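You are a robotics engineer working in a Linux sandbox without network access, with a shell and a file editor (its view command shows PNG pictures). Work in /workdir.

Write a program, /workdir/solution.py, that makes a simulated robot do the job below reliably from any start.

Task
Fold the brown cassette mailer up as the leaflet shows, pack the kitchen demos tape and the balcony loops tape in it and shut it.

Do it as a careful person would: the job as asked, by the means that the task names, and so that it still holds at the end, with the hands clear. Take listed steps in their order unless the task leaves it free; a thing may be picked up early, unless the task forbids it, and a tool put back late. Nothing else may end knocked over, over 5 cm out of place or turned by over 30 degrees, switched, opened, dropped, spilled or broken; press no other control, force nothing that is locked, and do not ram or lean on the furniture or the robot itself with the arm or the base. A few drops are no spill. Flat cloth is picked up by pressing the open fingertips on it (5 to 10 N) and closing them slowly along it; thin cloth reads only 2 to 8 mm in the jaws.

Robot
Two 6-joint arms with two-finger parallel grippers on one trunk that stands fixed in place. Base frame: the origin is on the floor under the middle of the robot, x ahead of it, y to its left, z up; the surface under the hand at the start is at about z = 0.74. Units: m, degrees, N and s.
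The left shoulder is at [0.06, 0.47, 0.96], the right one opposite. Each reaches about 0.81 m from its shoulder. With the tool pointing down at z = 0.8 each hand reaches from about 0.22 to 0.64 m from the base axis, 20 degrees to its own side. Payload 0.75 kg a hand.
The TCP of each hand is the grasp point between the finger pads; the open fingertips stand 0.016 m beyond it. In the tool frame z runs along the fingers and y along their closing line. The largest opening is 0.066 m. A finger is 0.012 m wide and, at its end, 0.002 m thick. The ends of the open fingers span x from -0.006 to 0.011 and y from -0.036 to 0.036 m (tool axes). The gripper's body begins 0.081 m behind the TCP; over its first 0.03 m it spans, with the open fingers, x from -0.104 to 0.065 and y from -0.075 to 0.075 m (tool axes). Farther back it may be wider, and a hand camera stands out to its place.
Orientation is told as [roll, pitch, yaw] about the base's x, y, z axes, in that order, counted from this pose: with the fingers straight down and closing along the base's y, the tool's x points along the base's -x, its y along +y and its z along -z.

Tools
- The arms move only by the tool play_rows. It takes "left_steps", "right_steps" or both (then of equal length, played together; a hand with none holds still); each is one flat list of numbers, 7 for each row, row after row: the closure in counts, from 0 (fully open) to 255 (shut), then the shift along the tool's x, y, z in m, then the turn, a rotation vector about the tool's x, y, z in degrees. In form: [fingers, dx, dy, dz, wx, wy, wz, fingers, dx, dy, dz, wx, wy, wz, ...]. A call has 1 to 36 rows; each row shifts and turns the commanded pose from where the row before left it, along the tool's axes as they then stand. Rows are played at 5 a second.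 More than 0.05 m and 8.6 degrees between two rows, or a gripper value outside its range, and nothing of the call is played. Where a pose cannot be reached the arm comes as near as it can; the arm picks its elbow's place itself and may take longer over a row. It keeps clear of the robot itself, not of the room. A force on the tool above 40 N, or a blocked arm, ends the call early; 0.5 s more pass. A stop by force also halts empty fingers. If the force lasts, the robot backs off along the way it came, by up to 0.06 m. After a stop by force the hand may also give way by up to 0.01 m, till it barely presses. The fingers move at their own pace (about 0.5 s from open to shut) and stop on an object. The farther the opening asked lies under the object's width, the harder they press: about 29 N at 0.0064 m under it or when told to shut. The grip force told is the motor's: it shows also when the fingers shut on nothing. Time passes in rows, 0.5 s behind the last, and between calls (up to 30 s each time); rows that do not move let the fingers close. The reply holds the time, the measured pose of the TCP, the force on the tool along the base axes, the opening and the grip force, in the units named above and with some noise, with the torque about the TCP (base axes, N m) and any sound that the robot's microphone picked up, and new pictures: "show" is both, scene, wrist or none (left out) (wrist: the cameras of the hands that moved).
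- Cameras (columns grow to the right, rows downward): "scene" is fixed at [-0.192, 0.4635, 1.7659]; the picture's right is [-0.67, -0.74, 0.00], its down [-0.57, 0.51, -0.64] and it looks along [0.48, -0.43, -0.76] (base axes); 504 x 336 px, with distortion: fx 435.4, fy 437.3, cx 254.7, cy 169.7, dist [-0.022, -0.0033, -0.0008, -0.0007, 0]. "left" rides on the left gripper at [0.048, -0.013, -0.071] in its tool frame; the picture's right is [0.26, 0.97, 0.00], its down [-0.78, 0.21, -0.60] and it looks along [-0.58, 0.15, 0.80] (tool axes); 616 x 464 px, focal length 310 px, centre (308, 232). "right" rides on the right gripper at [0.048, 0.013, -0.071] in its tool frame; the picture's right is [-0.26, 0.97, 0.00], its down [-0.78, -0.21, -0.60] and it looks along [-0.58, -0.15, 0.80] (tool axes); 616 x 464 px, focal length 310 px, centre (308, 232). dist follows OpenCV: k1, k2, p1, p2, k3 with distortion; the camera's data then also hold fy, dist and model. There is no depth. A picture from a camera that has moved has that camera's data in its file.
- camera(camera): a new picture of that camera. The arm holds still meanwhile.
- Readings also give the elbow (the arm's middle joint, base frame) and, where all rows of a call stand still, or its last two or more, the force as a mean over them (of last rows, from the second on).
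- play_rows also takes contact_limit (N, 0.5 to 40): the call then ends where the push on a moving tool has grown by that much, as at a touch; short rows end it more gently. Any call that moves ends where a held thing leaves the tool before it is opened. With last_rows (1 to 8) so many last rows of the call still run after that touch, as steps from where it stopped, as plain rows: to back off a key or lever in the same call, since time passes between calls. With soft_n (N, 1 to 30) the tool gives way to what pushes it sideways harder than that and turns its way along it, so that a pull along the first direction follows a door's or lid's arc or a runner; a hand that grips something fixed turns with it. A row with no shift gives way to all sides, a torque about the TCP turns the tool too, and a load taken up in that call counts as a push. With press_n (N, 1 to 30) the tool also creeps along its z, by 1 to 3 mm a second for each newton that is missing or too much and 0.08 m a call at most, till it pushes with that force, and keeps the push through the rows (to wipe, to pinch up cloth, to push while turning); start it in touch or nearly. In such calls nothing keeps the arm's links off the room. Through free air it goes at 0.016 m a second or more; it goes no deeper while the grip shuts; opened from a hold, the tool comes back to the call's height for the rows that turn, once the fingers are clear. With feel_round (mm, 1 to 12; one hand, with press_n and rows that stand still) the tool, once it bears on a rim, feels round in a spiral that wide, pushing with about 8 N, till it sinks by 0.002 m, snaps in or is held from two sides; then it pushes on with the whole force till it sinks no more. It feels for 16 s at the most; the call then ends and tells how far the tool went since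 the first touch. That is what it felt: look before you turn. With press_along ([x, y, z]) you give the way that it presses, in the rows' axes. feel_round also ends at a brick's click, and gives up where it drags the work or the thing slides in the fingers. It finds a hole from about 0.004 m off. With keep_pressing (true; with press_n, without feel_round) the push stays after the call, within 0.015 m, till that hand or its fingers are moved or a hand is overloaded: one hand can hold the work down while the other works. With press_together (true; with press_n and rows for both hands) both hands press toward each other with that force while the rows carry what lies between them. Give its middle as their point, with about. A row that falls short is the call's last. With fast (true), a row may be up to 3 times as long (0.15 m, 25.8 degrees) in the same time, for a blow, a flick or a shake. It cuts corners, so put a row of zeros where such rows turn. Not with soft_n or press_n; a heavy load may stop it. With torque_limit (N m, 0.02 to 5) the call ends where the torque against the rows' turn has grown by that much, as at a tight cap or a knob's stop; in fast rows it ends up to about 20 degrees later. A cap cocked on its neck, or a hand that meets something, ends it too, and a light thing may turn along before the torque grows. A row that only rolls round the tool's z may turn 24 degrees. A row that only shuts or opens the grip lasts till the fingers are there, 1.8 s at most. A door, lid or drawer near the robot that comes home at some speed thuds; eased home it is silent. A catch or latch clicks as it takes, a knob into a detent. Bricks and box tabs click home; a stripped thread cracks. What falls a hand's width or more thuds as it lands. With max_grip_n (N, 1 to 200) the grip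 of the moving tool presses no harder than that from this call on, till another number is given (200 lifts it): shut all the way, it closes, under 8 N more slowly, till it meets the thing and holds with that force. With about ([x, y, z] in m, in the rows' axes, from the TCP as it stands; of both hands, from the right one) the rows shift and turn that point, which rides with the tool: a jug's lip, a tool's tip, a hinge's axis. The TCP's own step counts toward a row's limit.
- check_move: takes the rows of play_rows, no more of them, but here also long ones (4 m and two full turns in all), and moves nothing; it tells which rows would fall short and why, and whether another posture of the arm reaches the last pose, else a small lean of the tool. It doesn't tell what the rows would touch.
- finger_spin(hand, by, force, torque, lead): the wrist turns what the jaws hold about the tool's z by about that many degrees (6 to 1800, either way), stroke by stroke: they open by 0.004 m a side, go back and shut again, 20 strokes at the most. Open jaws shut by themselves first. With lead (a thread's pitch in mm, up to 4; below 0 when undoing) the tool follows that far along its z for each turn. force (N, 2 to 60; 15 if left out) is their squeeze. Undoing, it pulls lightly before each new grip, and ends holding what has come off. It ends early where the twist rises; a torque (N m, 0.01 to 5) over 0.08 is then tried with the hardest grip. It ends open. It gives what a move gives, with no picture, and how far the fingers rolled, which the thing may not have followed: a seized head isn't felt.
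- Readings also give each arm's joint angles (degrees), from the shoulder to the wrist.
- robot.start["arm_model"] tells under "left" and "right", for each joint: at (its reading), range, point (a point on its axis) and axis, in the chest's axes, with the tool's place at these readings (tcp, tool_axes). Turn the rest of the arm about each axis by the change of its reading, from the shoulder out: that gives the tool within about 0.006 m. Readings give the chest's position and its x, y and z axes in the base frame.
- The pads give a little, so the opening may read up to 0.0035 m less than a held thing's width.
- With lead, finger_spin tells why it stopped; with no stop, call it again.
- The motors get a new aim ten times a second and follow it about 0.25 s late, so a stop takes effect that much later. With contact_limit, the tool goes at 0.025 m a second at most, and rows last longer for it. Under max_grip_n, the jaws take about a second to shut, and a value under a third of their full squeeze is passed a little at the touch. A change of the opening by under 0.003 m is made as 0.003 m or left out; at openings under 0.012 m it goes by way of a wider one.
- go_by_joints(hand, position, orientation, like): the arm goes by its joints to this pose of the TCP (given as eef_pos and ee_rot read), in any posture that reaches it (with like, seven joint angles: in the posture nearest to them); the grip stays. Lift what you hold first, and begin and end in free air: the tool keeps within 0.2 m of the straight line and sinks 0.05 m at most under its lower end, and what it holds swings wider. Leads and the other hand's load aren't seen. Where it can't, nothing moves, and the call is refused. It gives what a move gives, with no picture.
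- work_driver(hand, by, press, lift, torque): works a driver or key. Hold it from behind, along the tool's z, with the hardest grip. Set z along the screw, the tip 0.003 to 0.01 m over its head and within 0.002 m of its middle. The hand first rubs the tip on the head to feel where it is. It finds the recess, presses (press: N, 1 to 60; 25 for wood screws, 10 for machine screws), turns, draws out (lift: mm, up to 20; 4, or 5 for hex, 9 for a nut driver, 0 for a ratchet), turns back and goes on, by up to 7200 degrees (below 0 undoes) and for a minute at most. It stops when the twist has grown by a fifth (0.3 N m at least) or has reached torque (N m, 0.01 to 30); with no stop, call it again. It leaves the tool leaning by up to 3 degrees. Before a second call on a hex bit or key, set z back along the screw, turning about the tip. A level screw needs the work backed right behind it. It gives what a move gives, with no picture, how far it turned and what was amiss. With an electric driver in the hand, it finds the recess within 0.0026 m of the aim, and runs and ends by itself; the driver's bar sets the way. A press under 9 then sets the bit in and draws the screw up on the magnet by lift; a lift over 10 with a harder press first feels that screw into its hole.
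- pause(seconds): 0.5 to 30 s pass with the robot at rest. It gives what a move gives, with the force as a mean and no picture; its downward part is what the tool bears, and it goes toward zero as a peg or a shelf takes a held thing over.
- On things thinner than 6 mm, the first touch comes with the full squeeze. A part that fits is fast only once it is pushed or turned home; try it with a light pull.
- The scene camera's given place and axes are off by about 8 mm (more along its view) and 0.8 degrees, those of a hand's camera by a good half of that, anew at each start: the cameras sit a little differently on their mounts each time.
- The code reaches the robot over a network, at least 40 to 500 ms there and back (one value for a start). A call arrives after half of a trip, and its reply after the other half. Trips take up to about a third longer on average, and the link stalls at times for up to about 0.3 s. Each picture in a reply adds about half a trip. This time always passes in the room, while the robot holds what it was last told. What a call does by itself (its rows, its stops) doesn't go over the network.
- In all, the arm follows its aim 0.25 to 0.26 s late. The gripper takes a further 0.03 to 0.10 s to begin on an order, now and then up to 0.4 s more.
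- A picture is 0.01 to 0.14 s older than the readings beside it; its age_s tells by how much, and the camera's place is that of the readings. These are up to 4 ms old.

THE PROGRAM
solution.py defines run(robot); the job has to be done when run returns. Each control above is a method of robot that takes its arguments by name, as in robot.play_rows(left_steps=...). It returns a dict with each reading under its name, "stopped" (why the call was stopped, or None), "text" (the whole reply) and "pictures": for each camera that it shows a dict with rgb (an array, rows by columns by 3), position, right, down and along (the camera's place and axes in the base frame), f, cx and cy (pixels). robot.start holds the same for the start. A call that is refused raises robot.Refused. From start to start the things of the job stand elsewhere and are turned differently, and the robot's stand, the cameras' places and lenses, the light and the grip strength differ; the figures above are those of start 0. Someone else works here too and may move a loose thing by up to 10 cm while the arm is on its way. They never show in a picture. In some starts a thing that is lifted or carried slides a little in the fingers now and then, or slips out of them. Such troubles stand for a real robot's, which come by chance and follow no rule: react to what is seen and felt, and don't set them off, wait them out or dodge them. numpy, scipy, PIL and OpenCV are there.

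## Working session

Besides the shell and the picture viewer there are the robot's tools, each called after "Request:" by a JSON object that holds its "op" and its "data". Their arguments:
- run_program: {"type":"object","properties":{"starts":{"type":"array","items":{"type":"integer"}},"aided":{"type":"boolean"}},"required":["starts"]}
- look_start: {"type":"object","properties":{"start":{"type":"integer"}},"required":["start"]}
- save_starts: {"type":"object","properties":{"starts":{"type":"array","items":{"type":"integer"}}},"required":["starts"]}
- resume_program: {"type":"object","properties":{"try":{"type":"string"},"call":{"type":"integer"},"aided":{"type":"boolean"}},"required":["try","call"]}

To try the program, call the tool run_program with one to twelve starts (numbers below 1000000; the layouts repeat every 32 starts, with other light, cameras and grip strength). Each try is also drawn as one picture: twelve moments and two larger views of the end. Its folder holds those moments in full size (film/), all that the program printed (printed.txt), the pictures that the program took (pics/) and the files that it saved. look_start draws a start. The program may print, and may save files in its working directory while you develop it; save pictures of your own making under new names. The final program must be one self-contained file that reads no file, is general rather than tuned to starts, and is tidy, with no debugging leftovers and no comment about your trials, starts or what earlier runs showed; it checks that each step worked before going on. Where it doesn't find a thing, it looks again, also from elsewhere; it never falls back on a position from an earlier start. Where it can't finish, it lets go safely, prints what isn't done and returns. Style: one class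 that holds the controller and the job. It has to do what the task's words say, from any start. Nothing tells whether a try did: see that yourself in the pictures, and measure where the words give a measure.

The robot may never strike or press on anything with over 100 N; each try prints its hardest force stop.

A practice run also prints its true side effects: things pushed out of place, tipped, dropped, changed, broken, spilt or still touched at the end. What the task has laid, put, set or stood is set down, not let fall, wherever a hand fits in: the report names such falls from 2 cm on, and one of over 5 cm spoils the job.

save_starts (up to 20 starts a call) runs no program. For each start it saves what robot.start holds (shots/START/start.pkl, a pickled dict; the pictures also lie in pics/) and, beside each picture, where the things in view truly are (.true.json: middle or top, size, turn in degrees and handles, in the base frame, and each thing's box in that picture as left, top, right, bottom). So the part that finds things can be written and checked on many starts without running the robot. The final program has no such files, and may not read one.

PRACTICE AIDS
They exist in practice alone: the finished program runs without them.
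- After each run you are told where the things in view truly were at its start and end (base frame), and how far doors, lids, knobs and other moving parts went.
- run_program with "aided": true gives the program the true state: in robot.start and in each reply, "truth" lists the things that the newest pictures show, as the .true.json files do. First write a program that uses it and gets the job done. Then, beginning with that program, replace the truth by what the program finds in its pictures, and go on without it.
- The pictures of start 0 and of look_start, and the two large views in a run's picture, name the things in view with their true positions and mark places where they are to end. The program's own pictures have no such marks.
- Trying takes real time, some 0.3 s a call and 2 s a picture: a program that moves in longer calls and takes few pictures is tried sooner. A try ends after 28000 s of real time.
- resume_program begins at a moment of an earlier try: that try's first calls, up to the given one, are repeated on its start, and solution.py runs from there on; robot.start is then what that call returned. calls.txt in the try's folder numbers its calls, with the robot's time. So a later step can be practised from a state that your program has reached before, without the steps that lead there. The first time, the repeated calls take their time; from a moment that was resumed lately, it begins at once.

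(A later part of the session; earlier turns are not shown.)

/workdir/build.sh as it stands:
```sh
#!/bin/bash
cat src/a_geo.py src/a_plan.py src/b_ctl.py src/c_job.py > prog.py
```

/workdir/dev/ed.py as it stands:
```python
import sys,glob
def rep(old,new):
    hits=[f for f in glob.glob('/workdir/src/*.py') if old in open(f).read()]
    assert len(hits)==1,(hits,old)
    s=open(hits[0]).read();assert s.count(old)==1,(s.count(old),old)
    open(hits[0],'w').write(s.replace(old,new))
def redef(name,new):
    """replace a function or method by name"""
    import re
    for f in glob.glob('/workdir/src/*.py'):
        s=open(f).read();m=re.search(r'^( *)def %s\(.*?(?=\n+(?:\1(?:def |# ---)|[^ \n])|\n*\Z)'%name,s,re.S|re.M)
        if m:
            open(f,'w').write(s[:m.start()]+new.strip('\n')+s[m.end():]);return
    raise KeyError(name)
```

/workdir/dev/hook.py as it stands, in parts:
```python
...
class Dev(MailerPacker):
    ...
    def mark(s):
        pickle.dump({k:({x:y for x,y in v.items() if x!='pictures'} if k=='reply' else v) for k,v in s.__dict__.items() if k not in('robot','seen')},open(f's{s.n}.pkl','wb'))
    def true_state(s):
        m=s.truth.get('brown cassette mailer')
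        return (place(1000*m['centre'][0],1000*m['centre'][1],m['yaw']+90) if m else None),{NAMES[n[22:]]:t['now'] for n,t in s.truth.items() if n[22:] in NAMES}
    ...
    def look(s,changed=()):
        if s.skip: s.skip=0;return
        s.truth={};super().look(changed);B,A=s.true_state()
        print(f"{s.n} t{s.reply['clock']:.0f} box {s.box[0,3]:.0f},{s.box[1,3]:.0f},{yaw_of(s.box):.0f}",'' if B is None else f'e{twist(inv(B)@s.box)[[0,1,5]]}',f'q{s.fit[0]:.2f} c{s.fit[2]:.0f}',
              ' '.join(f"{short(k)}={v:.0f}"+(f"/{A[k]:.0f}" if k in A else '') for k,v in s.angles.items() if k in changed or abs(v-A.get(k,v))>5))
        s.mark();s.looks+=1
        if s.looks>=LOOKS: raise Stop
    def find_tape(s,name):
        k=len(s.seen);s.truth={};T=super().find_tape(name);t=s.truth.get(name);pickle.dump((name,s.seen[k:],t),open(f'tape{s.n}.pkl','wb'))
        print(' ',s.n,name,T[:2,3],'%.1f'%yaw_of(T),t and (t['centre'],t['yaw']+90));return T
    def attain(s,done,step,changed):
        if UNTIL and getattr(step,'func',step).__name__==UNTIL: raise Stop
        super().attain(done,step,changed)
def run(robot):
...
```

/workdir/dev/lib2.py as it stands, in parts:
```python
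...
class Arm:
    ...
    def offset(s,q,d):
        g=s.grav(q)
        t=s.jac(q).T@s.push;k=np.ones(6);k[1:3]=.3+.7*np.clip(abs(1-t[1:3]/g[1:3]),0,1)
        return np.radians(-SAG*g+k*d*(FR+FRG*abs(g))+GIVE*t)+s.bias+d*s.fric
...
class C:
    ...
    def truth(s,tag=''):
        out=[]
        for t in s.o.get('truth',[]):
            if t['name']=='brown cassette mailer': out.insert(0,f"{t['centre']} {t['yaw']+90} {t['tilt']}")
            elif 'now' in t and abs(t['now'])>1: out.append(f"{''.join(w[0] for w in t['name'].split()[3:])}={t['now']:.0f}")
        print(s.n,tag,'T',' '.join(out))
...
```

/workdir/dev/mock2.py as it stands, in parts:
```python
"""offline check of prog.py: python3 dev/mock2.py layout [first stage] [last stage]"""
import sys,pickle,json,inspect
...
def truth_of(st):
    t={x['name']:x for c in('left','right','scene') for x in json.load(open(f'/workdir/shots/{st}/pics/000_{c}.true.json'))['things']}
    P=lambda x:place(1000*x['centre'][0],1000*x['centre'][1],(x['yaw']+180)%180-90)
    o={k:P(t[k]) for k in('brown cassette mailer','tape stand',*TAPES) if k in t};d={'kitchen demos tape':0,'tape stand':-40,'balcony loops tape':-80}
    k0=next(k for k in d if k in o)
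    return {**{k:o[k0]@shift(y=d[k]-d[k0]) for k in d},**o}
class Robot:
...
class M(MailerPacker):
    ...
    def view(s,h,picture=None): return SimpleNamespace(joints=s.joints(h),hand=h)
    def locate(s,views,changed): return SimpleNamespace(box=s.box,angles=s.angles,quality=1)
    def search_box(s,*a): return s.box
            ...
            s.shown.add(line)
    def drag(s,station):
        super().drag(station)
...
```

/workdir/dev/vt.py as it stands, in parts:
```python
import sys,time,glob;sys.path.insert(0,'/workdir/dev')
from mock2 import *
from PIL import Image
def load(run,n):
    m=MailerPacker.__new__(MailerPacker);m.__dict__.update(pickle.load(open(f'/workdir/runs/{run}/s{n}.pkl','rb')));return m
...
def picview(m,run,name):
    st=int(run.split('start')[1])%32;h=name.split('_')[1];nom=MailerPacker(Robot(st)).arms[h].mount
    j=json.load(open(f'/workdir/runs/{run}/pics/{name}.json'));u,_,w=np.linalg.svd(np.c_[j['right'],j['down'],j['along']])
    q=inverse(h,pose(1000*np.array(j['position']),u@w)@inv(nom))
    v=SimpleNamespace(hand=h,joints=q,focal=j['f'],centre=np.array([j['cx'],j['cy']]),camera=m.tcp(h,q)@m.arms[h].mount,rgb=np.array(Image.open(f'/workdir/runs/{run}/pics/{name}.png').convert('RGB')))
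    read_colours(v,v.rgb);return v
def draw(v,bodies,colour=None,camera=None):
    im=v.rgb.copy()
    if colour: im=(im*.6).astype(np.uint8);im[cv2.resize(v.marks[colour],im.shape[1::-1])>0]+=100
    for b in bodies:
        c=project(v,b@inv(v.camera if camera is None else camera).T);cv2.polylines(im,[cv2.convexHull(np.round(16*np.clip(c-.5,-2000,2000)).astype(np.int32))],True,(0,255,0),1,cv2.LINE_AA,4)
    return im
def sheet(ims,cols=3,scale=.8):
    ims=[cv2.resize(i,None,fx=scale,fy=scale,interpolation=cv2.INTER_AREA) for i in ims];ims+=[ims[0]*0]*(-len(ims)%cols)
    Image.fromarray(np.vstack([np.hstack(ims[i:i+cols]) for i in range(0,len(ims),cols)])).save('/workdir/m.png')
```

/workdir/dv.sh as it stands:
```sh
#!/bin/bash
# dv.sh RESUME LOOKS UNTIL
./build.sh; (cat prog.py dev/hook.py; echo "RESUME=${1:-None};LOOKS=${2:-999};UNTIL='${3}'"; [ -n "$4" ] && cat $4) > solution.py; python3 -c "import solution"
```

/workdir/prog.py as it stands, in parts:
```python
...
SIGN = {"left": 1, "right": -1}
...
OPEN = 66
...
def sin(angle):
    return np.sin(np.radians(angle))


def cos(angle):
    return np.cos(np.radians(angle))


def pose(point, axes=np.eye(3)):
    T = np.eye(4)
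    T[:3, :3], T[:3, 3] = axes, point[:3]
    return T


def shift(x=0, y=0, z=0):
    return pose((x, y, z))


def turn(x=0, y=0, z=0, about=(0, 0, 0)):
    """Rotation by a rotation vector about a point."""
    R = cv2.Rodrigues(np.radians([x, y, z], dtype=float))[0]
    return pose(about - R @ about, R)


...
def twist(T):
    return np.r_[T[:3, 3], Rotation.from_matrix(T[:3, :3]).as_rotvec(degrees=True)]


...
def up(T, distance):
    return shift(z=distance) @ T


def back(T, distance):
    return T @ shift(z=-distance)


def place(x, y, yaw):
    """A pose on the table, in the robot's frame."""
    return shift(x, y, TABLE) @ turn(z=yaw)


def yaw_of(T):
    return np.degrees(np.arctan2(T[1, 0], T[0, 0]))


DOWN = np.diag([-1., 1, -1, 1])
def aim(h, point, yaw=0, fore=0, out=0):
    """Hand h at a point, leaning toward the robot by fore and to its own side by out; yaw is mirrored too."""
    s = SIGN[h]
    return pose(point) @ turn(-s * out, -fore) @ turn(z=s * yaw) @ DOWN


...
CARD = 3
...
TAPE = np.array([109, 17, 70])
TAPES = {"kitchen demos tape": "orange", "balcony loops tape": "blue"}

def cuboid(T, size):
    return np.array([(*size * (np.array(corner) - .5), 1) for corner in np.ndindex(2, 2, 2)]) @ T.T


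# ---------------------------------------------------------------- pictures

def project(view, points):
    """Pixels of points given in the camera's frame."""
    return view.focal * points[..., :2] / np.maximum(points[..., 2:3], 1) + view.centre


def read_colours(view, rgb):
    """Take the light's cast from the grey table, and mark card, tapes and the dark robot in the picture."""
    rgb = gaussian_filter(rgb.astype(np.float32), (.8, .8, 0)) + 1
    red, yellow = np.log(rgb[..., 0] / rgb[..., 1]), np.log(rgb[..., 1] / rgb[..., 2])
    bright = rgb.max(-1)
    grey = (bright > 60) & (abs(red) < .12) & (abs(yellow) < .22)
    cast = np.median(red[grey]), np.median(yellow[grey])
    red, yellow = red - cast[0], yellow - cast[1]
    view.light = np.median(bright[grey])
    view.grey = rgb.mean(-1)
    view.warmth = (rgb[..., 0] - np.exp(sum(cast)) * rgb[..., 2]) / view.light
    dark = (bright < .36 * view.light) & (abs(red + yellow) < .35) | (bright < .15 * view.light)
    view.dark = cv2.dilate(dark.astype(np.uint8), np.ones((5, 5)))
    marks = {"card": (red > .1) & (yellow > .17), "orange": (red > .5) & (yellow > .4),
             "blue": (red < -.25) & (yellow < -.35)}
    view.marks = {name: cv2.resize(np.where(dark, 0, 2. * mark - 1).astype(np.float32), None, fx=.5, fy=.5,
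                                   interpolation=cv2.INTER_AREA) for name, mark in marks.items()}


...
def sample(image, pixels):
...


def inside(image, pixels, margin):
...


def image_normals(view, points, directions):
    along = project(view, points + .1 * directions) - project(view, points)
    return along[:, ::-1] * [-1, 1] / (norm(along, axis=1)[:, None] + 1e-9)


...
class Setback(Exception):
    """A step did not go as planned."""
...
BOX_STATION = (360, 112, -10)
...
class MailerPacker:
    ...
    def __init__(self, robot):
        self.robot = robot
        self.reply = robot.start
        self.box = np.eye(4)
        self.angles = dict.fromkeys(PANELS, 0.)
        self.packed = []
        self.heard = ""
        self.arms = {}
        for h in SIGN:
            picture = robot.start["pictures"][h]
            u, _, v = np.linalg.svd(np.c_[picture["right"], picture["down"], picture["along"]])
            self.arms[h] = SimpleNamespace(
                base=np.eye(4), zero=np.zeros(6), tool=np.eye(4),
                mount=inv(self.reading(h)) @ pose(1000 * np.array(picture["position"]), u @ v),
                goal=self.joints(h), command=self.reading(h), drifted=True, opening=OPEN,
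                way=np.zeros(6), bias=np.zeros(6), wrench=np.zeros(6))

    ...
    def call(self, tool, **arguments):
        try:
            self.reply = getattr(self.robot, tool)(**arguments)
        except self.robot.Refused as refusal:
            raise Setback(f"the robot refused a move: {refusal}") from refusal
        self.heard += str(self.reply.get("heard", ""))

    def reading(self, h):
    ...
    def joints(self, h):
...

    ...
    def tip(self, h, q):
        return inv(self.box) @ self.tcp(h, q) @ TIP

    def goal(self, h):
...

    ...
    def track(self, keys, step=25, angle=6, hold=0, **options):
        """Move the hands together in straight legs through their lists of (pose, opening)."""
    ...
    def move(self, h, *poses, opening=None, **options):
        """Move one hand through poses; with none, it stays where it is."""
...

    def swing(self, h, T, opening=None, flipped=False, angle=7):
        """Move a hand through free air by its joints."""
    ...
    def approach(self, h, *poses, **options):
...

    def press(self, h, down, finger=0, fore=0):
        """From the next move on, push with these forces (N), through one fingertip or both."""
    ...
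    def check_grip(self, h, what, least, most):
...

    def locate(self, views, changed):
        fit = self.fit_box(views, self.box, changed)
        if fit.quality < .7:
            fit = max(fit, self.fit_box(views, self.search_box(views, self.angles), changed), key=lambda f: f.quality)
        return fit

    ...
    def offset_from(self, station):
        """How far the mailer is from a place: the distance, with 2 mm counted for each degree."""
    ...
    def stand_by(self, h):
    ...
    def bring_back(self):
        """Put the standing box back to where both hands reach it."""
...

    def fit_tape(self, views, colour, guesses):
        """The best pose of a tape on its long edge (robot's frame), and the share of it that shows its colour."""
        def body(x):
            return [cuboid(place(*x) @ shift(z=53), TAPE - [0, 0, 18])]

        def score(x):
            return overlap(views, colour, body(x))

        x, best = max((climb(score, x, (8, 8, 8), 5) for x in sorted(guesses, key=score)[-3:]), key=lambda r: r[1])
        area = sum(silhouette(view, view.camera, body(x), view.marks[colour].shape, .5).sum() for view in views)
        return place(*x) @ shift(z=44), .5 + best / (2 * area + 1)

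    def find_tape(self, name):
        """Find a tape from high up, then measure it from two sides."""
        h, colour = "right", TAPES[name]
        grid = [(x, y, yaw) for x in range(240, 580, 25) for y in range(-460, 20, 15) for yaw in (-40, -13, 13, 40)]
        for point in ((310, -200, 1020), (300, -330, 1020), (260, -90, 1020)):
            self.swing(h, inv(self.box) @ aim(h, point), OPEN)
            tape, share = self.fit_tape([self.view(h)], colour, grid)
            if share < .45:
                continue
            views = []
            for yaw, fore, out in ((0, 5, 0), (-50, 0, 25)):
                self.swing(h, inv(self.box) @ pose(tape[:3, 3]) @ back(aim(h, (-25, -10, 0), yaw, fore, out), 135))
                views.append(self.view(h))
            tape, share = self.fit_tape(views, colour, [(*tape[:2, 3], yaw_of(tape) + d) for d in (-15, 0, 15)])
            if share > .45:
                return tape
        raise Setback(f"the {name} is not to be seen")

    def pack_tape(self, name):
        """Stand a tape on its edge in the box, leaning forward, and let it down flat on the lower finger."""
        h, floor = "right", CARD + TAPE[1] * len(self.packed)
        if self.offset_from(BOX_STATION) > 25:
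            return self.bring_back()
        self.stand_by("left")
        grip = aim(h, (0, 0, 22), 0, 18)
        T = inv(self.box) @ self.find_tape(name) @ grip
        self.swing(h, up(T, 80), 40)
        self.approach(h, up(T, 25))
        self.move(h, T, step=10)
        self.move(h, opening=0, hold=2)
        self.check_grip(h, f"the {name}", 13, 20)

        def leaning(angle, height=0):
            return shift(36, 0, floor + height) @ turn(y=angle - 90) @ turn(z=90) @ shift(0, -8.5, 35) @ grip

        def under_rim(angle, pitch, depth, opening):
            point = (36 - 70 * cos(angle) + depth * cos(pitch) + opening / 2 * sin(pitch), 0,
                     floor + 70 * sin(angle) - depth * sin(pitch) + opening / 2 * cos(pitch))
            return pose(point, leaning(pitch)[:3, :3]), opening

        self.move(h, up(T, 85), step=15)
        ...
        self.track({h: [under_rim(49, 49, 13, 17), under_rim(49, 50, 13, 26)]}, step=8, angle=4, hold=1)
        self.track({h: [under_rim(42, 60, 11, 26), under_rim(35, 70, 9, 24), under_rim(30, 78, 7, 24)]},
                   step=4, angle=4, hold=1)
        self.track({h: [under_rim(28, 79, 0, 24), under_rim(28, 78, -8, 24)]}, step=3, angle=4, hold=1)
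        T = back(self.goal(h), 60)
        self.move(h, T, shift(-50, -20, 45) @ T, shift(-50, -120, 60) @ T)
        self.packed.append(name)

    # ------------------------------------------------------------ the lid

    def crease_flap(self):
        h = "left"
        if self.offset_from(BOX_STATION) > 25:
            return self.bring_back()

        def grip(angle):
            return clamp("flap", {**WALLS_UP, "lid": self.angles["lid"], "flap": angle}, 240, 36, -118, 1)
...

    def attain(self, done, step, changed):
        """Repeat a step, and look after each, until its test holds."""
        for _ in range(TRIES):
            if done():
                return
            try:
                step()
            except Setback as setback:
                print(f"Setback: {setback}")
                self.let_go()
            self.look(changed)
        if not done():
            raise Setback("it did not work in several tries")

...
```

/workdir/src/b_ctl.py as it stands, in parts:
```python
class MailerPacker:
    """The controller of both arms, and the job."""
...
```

View /workdir/m.png

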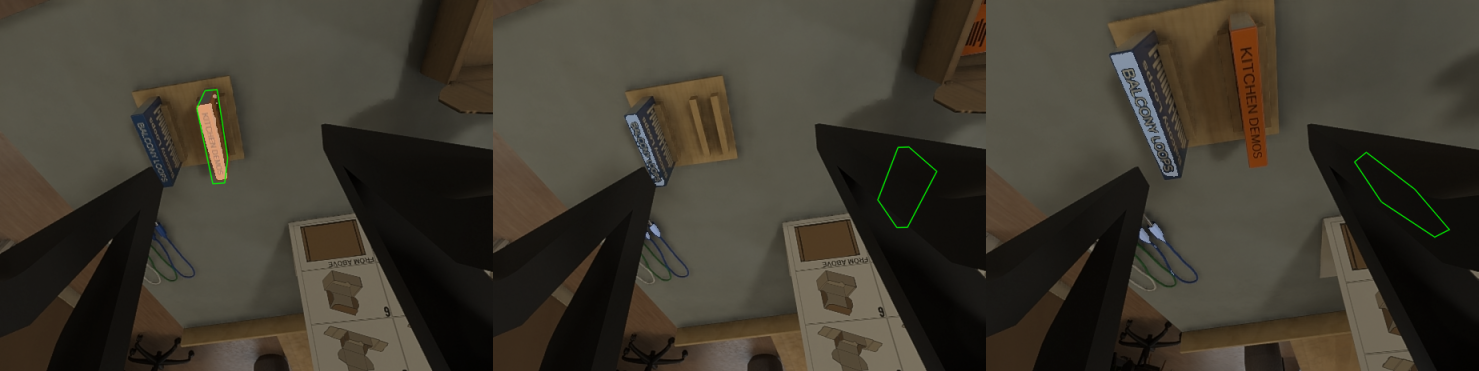

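```bash
cd /workdir; python3 - <<'E'
import sys;sys.path.insert(0,'dev')
from ed import *
rep('''def image_normals(''','''def colour_patch(views, colour, plane, half, size):
    """The patch of a colour that is most nearly of this size, if it lies in a plane, up to half from its origin.

    Returns its pose in the plane, with x along it, and how far its length and width are off.
    """
    x, y = np.meshgrid(np.arange(-half[0], half[0] + 1), np.arange(-half[1], half[1] + 1))
    points, mask = np.stack([x, y, 0 * x, 1 + 0 * x], -1) @ plane.T, np.zeros(x.shape, np.uint8)
    for view in views:
        pixels = project(view, points @ inv(view.camera).T) / 2
        mask |= inside(view.marks[colour], pixels, 0) & (sample(view.marks[colour], pixels) > 0)
    mask = cv2.morphologyEx(np.pad(mask, 9), cv2.MORPH_CLOSE, np.ones((9, 9)))
    patches = [(np.eye(4), -np.array(size))]
    for contour in cv2.findContours(mask, cv2.RETR_EXTERNAL, cv2.CHAIN_APPROX_NONE)[0]:
        centre, (a, b), angle = cv2.minAreaRect(contour)
        if cv2.contourArea(contour) > .5 * a * b:
            yaw = (angle + 90 * (b > a) + 90) % 180 - 90
            patches.append((shift(*np.array(centre) - half - 9) @ turn(z=yaw), np.array([max(a, b), min(a, b)]) - size))
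    return min(patches, key=lambda patch: abs(patch[1]) @ [1, .3])


def image_normals(''')
E
./build.sh; cat > dev/u2.py <<'E'
from vt import *
run='051_start2';m=load(run,357);ims=[]
for n,c in(('379_right','orange'),('381_right','orange'),('410_right','blue'),('381_right','blue')):
    v=picview(m,run,n);P=place(400,-220,0)@shift(z=79);T,e=colour_patch([v],c,P,(220,260),(109,17));T=P@T;print(T[:3,3],yaw_of(T),e)
P=m.box@shift(z=20);T,e=colour_patch([picview(m,run,n) for n in('406_left','407_right')],'orange',P,(56,80),(109,70));print(T[:3,3],yaw_of(T),e)
for st in range(32):
    r=Robot(st);m=MailerPacker(r);v=m.view('right',r.start['pictures']['right']);t=truth_of(st);out=[]
    for n,c in TAPES.items():
        P=place(400,-220,0)@shift(z=79);T,e=colour_patch([v],c,P,(220,260),(109,17));out+=[twist(inv(t[n])@P@T)[[0,1,5]],e]
    print(st,*out)
E
python3 dev/u2.py
```

```text
[ 391.  -261.8  819. ] -11.415840148925781 [7.9 8.3]
[ 395.2 -264.   819. ] -6.632514953613281 [-2.2  0.5]
[ 386.5 -344.   819. ] -6.340187072753906 [-3.8 -1.2]
[ 385.6 -342.   819. ] -6.340187072753906 [-5.7 -1.3]
[-4.5  0.9  0. ] 82.71597290039062 [62.3 22. ]
0 [  3.8 -11.1  -4.8] [3.3 6.9] [  0.1 -13.5  -4.4] [-0.1 -1. ]
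1 [-7.6 14.5  4.6] [-4.6  2.3] [-3.2 15.   4.1] [-7.8 -2. ]
2 [ 4.1 -3.5  0.9] [1.3 5.4] [ 7.1 -5.4  2.2] [-2.   0.9]
3 [ 20.4 -23.4   5. ] [-39.2   8.7] [  8.9 -16.9   4.9] [-3.1 -1.8]
4 [-7.8  3.   0.1] [-6.6  5.7] [-23.1   3.3   0.4] [-36.   -1.6]
5 [-2.   1.2 -1.5] [-1.1  1.6] [-3.7  2.1 -1.1] [-3.9 -1.9]
6 [-4.6 -5.8 -0.9] [-24.6  13.7] [ 7.5  2.5 -2.5] [-5.4 -2.5]
7 [14.1  0.5  0.3] [1.2 1.4] [16.1 -0.  -0.1] [ 1.2 -1.6]
8 [ 5.4 -7.6  2. ] [-14.9   3.9] [ 7.8 -1.2  2.6] [-13.2  -2.5]
9 [-8.9  6.5  0.1] [0.3 5.1] [-7.5  7.4  2.3] [-6.3 -0.8]
10 [ -7.3 -12.1   1.6] [1.4 6. ] [ -3.8 -11.1   1.9] [ 0.4 -1.5]
11 [-1.9  2.1 -1.3] [3.1 6.3] [-1.9  0.4 -2.1] [2.4 9.8]
12 [ 9.9 -1.4 -2.8] [-0.3  2.5] [ 6.7  1.3 -3.7] [-1.7 -2.3]
13 [ 1.7 -6.9 -1. ] [4.3 9. ] [  6.3 -11.4   0.1] [-0.9  1.1]
14 [ 3.  -6.8 -1.8] [-22.8   3.5] [ 2.2 -4.7 -0.2] [-25.3  -1.2]
15 [ 40.1 -19.   78.3] [-76.7   4.6] [ 33.6 -10.3   3. ] [-69.  -3.]
16 [  0.3 -10.1   2.9] [-4.   5.8] [  4.6 -10.2   4. ] [-4.3  1.5]
17 [2.8 7.5 2.1] [-1.1  2.4] [5.9 7.8 2.9] [-2.9 -1.1]
18 [-2.2  4.  -4.9] [0.4 2.4] [-8.3  3.1 -4.1] [-0.5  0.1]
19 [  7.  -18.5   5.1] [-1.9  8.9] [ 14.  -12.8   3. ] [ 0.3 -2.2]
20 [9.2 1.4 0.1] [2.1 2.5] [11.1  0.7 -0.7] [ 1.4 -1.2]
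21 [-5.   2.5 -4.8] [-11.8   2. ] [-11.6   4.4  -1. ] [-9.8  1.2]
22 [-90.6 -92.4  -1. ] [-109  -17] [-90.2 -12.4  -1. ] [-109  -17]
23 [  48.2 -104.1  -23. ] [-109  -17] [ 47.2 -24.4 -23. ] [-109  -17]
24 [5.  4.4 1.7] [0.8 2.4] [6.5 4.2 1.7] [-1.4 -0.2]
25 [  2.8 -11.1   1.5] [-4.2  1.1] [-19.5 -11.3   0.9] [-54.8  -2.7]
26 [8.1 4.8 3.4] [-0.5  8. ] [14.5  1.2  4.5] [-2.  -0.4]
27 [-15.2 -11.5   0.8] [-2.4 14.7] [-11.3  -7.4  -0.6] [-10.7  -0.7]
28 [8.1 2.9 2. ] [-2.3  2.4] [1.6 1.6 0.8] [-21.3  -1.5]
29 [  2.3 -14.3  -2.5] [-0.8  2.4] [-14.2 -16.8  -2.1] [-31.4  -1.2]
30 [10.7 -8.7 -0.3] [-1.6  5.1] [ 10.9 -10.2   1. ] [-2.3  0.5]
31 [-11.7  -9.7   0.8] [-0.5 11.5] [ -9.6 -12.3   2. ] [-3.  5.]
```

```bash
cd /workdir; cat > dev/u3.py <<'E'
from vt import *
run='051_start2';m=load(run,357);ims=[]
for n in('406_left','407_right'):
    v=picview(m,run,n);ims.append(draw(v,[],'orange'))
    rgb=gaussian_filter(v.rgb.astype(float),(1,1,0))+1;r=np.log(rgb[...,0]/rgb[...,1]);y=np.log(rgb[...,1]/rgb[...,2])
    ims+=[cv2.applyColorMap(np.clip(k*200,0,255).astype(np.uint8),cv2.COLORMAP_JET)[...,::-1] for k in(r,y)]
    for p in((0,0,20),(-20,40,20),(20,-40,20),(0,72,25),(0,-72,25),(49,0,30),(0,66,3)):
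        px=project(v,(inv(v.camera)@m.box@[*p,1]));print(n,p,sample(r,px[None]).round(2)*100,sample(y,px[None])*100,v.rgb[int(px[1]),int(px[0])])
sheet(ims)
E
python3 dev/u3.py
```

```text
406_left (0, 0, 20) [74.] [98.5] [141  72  32]
406_left (-20, 40, 20) [75.] [123.5] [176  80  21]
406_left (20, -40, 20) [75.] [87.6] [109  48  16]
406_left (0, 72, 25) [24.] [41.5] [116  92  59]
406_left (0, -72, 25) [30.] [46.5] [78 57 36]
406_left (49, 0, 30) [24.] [37.8] [92 74 50]
406_left (0, 66, 3) [24.] [42.2] [119  93  61]
407_right (0, 0, 20) [69.] [75.3] [158  91  54]
407_right (-20, 40, 20) [73.] [103.9] [170  80  26]
407_right (20, -40, 20) [67.] [66.5] [79 40 20]
407_right (0, 72, 25) [39.] [62.5] [48 33 18]
407_right (0, -72, 25) [28.] [49.9] [91 69 41]
407_right (49, 0, 30) [26.] [38.6] [76 59 40]
407_right (0, 66, 3) [71.] [102.] [17  9  2]
```

View /workdir/m.png

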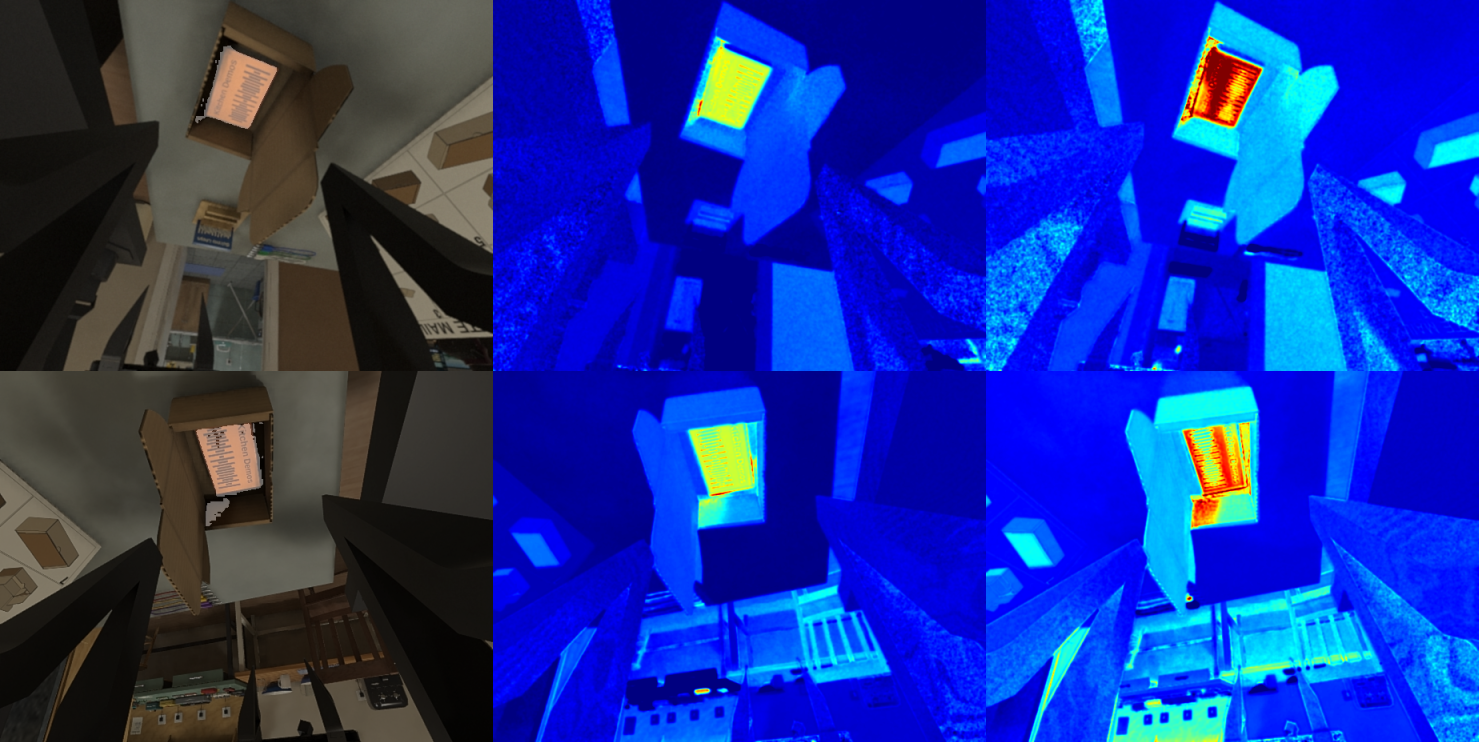

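```bash
cd /workdir; python3 - <<'E'
import sys,re;sys.path.insert(0,'dev')
from ed import *
rep('''    marks = {"card": (red > .1) & (yellow > .17), "orange": (red > .5) & (yellow > .4),
             "blue": (red < -.25) & (yellow < -.35)}''','''    marks = {"card": (red > .1) & (yellow > .17), "blue": (red < -.25) & (yellow < -.35),
             "orange": (red > .5) & (yellow > .4) & (bright * (1 - np.exp(-red)) > .22 * view.light)}''')
s=open('src/c_job.py').read()
a=s.index('    def fit_tape(');b=s.index('    # ------------------------------------------------------------ the lid')
s=s[:a]+'''    def find_tape(self, name):
        """Find a tape from high up, then measure its spine from straight above."""
        h, plane = "right", place(400, -220, 0) @ shift(z=79)

        def spine(T):
            self.swing(h, inv(self.box) @ T, OPEN)
            patch, error = colour_patch([self.view(h)], TAPES[name], plane, (220, 260), TAPE[:2])
            return plane @ patch, error

        for point in ((280, -200, 1020), (280, -330, 1020), (260, -90, 1020)):
            top, error = spine(aim(h, point))
            for _ in range(3):
                if error[0] < -70:
                    break
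                was, (top, error) = top, spine(top @ aim(h, (-35, -13, 85)))
                if abs(error).max() < 9 and norm((top - was)[:3, 3]) < 12:
                    return top
        raise Setback(f"the {name} is not to be seen")

    def lay_tape(self, name, floor):
        """Stand a tape on its edge in the box, leaning forward, and let it down flat on the lower finger."""
        h, grip = "right", aim("right", (0, 0, -13), 0, 18)
        T = inv(self.box) @ self.find_tape(name) @ grip
        self.swing(h, up(T, 60), 40)
        self.approach(h, up(T, 25))
        self.move(h, T, step=10)
        self.move(h, opening=0, hold=2)
        self.check_grip(h, f"the {name}", 13, 20)

        def leaning(angle, height=0):
            return shift(36, 0, floor + height) @ turn(y=angle - 90) @ turn(z=90) @ shift(0, -8.5, 70) @ grip

        def under_rim(angle, pitch, depth, opening):
            point = (36 - 70 * cos(angle) + depth * cos(pitch) + opening / 2 * sin(pitch), 0,
                     floor + 70 * sin(angle) - depth * sin(pitch) + opening / 2 * cos(pitch))
            return pose(point, leaning(pitch)[:3, :3]), opening

        self.move(h, up(T, 85), step=15)
        self.check_grip(h, f"the {name}", 13, 20)
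        self.swing(h, shift(-50, -240, 110) @ leaning(58), angle=5)
        self.approach(h, shift(-40, -100, 90) @ leaning(55), shift(-20, 0, 75) @ leaning(53), leaning(52, 45),
                      leaning(50, 8), step=15)
        self.check_grip(h, f"the {name}", 13, 20)
        self.move(h, leaning(49, -1), step=3, hold=1)
        self.track({h: [under_rim(49, 49, 13, 17), under_rim(49, 50, 13, 26)]}, step=8, angle=4, hold=1)
        self.track({h: [under_rim(42, 59, 11, 30), under_rim(35, 68, 9, 35), under_rim(30, 76, 7, 40)]},
                   step=4, angle=4, hold=1)
        self.track({h: [under_rim(27, 77, 1, 40), under_rim(25, 77, -8, 40)]}, step=3, angle=4, hold=1)
        T = back(self.goal(h), 60)
        self.move(h, T, shift(-50, -20, 45) @ T, shift(-50, -120, 60) @ T)

    def centre_tape(self, name, offset, top):
        """Feel that a tape lies flat, and draw it to the middle of the back wall, clear of flap and wings."""
        h = "right"
        T = shift(-12, offset[1], top) @ turn(y=-20) @ turn(z=90) @ DOWN
        self.swing(h, shift(-80, -130, 130) @ T, 0)
        self.approach(h, back(T, 80), back(T, 20))
        self.move(h, T, step=4)
        self.press(h, 5)
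        self.move(h, hold=2)
        flat = abs(self.tip(h, self.joints(h))[2, 3] - top) < 6
        self.move(h, shift(np.clip(16 - offset[0], 0, 20), -offset[1]) @ T, step=2, hold=2)
        self.press(h, 0)
        T = back(self.goal(h), 85)
        self.move(h, up(self.goal(h), 5), T, shift(-40, -120, 45) @ T)
        if flat:
            self.packed.append(name)

    def pack_tape(self, name):
        floor = CARD + TAPE[1] * len(self.packed)
        if self.offset_from(BOX_STATION) > 25:
            return self.bring_back()
        self.stand_by("left")
        patch, error = colour_patch(self.views, TAPES[name], self.box @ shift(z=floor + TAPE[1]), (52, 76), TAPE[::2])
        if error[0] < -60:
            return self.lay_tape(name, floor)
        self.centre_tape(name, np.clip(patch[:2, 3], -20, 20) * (abs(error).max() < 14), floor + TAPE[1])

'''+s[b:]
open('src/c_job.py','w').write(s)
rep('''    def locate(self, views, changed):
''','''    def locate(self, views, changed):
        self.views = views
''')
rep('''        self.heard = ""
''','''        self.views = []
''')
rep('''        self.heard += str(self.reply.get("heard", ""))
''','')
s=open('src/a_geo.py').read()
a=s.index('\n\ndef cuboid(');b=s.index('\n\n# ---------------------------------------------------------------- pictures')
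s=s[:a]+s[b:];open('src/a_geo.py','w').write(s)
s=open('dev/hook.py').read()
s=s.replace("if k not in('robot','seen')},","if k not in('robot','seen','views')},")
s=s.replace("        if s.skip: s.skip=0;return\n","        if s.skip:\n            s.skip=0;s.views=[s.view(h) for h in SIGN];return\n")
s=s.replace("    def attain(","""    def centre_tape(s,name,offset,top):
        t=s.truth.get(name);B=s.true_state()[0];print('  centre',offset,t and ((inv(B)@[*np.array(t['centre'])*1000,1])[:3],t['yaw']-yaw_of(B),t['tilt']),colour_patch(s.views,TAPES[name],s.box@shift(z=top),(52,76),TAPE[::2])[1]);super().centre_tape(name,offset,top)
        t=s.truth.get(name)
    def pack_tape(s,name):
        if s.packed: s.where(s.packed[-1])
        super().pack_tape(name)
    def crease_flap(s): s.where(s.packed[-1]);super().crease_flap()
    def where(s,name):
        t=s.truth.get(name);B=s.true_state()[0];top=3+17*len(s.packed);P,e=colour_patch(s.views,TAPES[name],s.box@shift(z=top),(52,76),TAPE[::2]);print('  lies',P[:2,3],'%.0f'%yaw_of(P),e,t and B is not None and (inv(B)@[*np.array(t['centre'])*1000,1])[:3])
    def attain(""")
open('dev/hook.py','w').write(s)
s=open('dev/mock2.py').read()
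s=s.replace("    def drag(s,station):","""    def find_tape(s,name):
        def cp(views,colour,plane,half,size): return inv(plane)@s.t[name]@shift(z=79),np.zeros(2)
        prog.colour_patch=cp;return super().find_tape(name)
    def pack_tape(s,name):
        s.k=getattr(s,'k',0)+1;prog.colour_patch=lambda *a:(shift(0,-8),np.array([-99*(s.k%2),0]));super().pack_tape(name)
    def drag(s,station):""").replace("    def locate(s,views,changed): return","    views=[]\n    def locate(s,views,changed): return")
open('dev/mock2.py','w').write(s)
E
./dv.sh "('051_start2',327)" 999; python3 dev/mock2.py 23 7 8;python3 dev/mock2.py 22 7 8; sed -i 's/^from mock2 import \*/from mock2 import *\ndef cuboid(T, size): return np.array([(*size * (np.array(corner) - .5), 1) for corner in np.ndindex(2, 2, 2)]) @ T.T/' dev/vt.py; python3 dev/u2.py | head -5; sed -n '/^def solids/,/^def project/p' prog.py
```

```text
STAGE 7 kitchen demos tape packed 735
 lay_tape:1130 pack_tape:1179 3 rows: r finger-kit -9@0
 lay_tape:1141 pack_tape:1179 6 rows: r finger-kit -5@0
 lay_tape:1149 pack_tape:1179 10 rows: r rail-lid -4@8
 lay_tape:1151 pack_tape:1179 6 rows: r rail-lid -4@0
  SETBACK the right hand does not reach ['pack_tape:110', 'pack_tape:1180', 'centre_tape:1160', 'approach:630', 'move:593', 'track:587', 'play:65', 'solve:530', 'inverse:141']
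STAGE 7 kitchen demos tape packed 718
 lay_tape:1130 pack_tape:1179 3 rows: r finger-kit -9@0
 lay_tape:1141 pack_tape:1179 6 rows: r finger-kit -5@0
 lay_tape:1149 pack_tape:1179 9 rows: r rail-lid -4@7
 lay_tape:1151 pack_tape:1179 6 rows: r rail-lid -4@0
  SETBACK the right hand does not reach ['pack_tape:110', 'pack_tape:1180', 'centre_tape:1160', 'approach:630', 'move:593', 'track:587', 'play:65', 'solve:530', 'inverse:141']
[ 391.  -261.8  819. ] -11.415840148925781 [7.9 8.3]
[ 395.2 -264.   819. ] -6.632514953613281 [-2.2  0.5]
[ 386.5 -344.   819. ] -6.340187072753906 [-3.8 -1.2]
[ 385.6 -342.   819. ] -6.340187072753906 [-5.7 -1.3]
[-3.2 -7.8  0. ] -86.38611936569214 [3.8 1.2]
def solids(box, angles):
    return [prism @ (box @ frame).T for prism, frame in zip(PRISMS, folded(angles).values())]


TAPE = np.array([109, 17, 70])
TAPES = {"kitchen demos tape": "orange", "balcony loops tape": "blue"}


# ---------------------------------------------------------------- pictures

def project(view, points):
```

```bash
cd /workdir; python3 - <<'E'
import sys,re;sys.path.insert(0,'dev')
from ed import *
rep('''T = shift(-12, offset[1], top) @ turn(y=-20) @ turn(z=90) @ DOWN''','''T = shift(-12, offset[1], top + 1) @ turn(y=-20) @ turn(z=90) @ aim(h, (0, 0, 0), 0, 20)''')
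E
./dv.sh "('051_start2',327)" 999; python3 dev/mock2.py 23 7 8
```

```text
STAGE 7 kitchen demos tape packed 735
 lay_tape:1130 pack_tape:1179 3 rows: r finger-kit -9@0
 lay_tape:1141 pack_tape:1179 6 rows: r finger-kit -5@0
 lay_tape:1149 pack_tape:1179 10 rows: r rail-lid -4@8
 lay_tape:1151 pack_tape:1179 6 rows: r rail-lid -4@0
 centre_tape:1165 pack_tape:1180 11 rows: r rail-lid -2@8
 centre_tape:1168 pack_tape:1180 11 rows: r rail-lid -3@0
STAGE 8 balcony loops tape packed 800
 lay_tape:1130 pack_tape:1179 3 rows: r finger-bal -9@0
 lay_tape:1141 pack_tape:1179 6 rows: r finger-bal -5@0
 lay_tape:1149 pack_tape:1179 9 rows: r rail-lid -5@7, r rail-flap -3@7
 lay_tape:1151 pack_tape:1179 6 rows: r rail-lid -4@0, r rail-flap -2@0
 centre_tape:1165 pack_tape:1180 11 rows: r rail-lid -3@8
time 864.6
```

```bash
cd /workdir; ./dv.sh None 60
```

```text
(no output)
```

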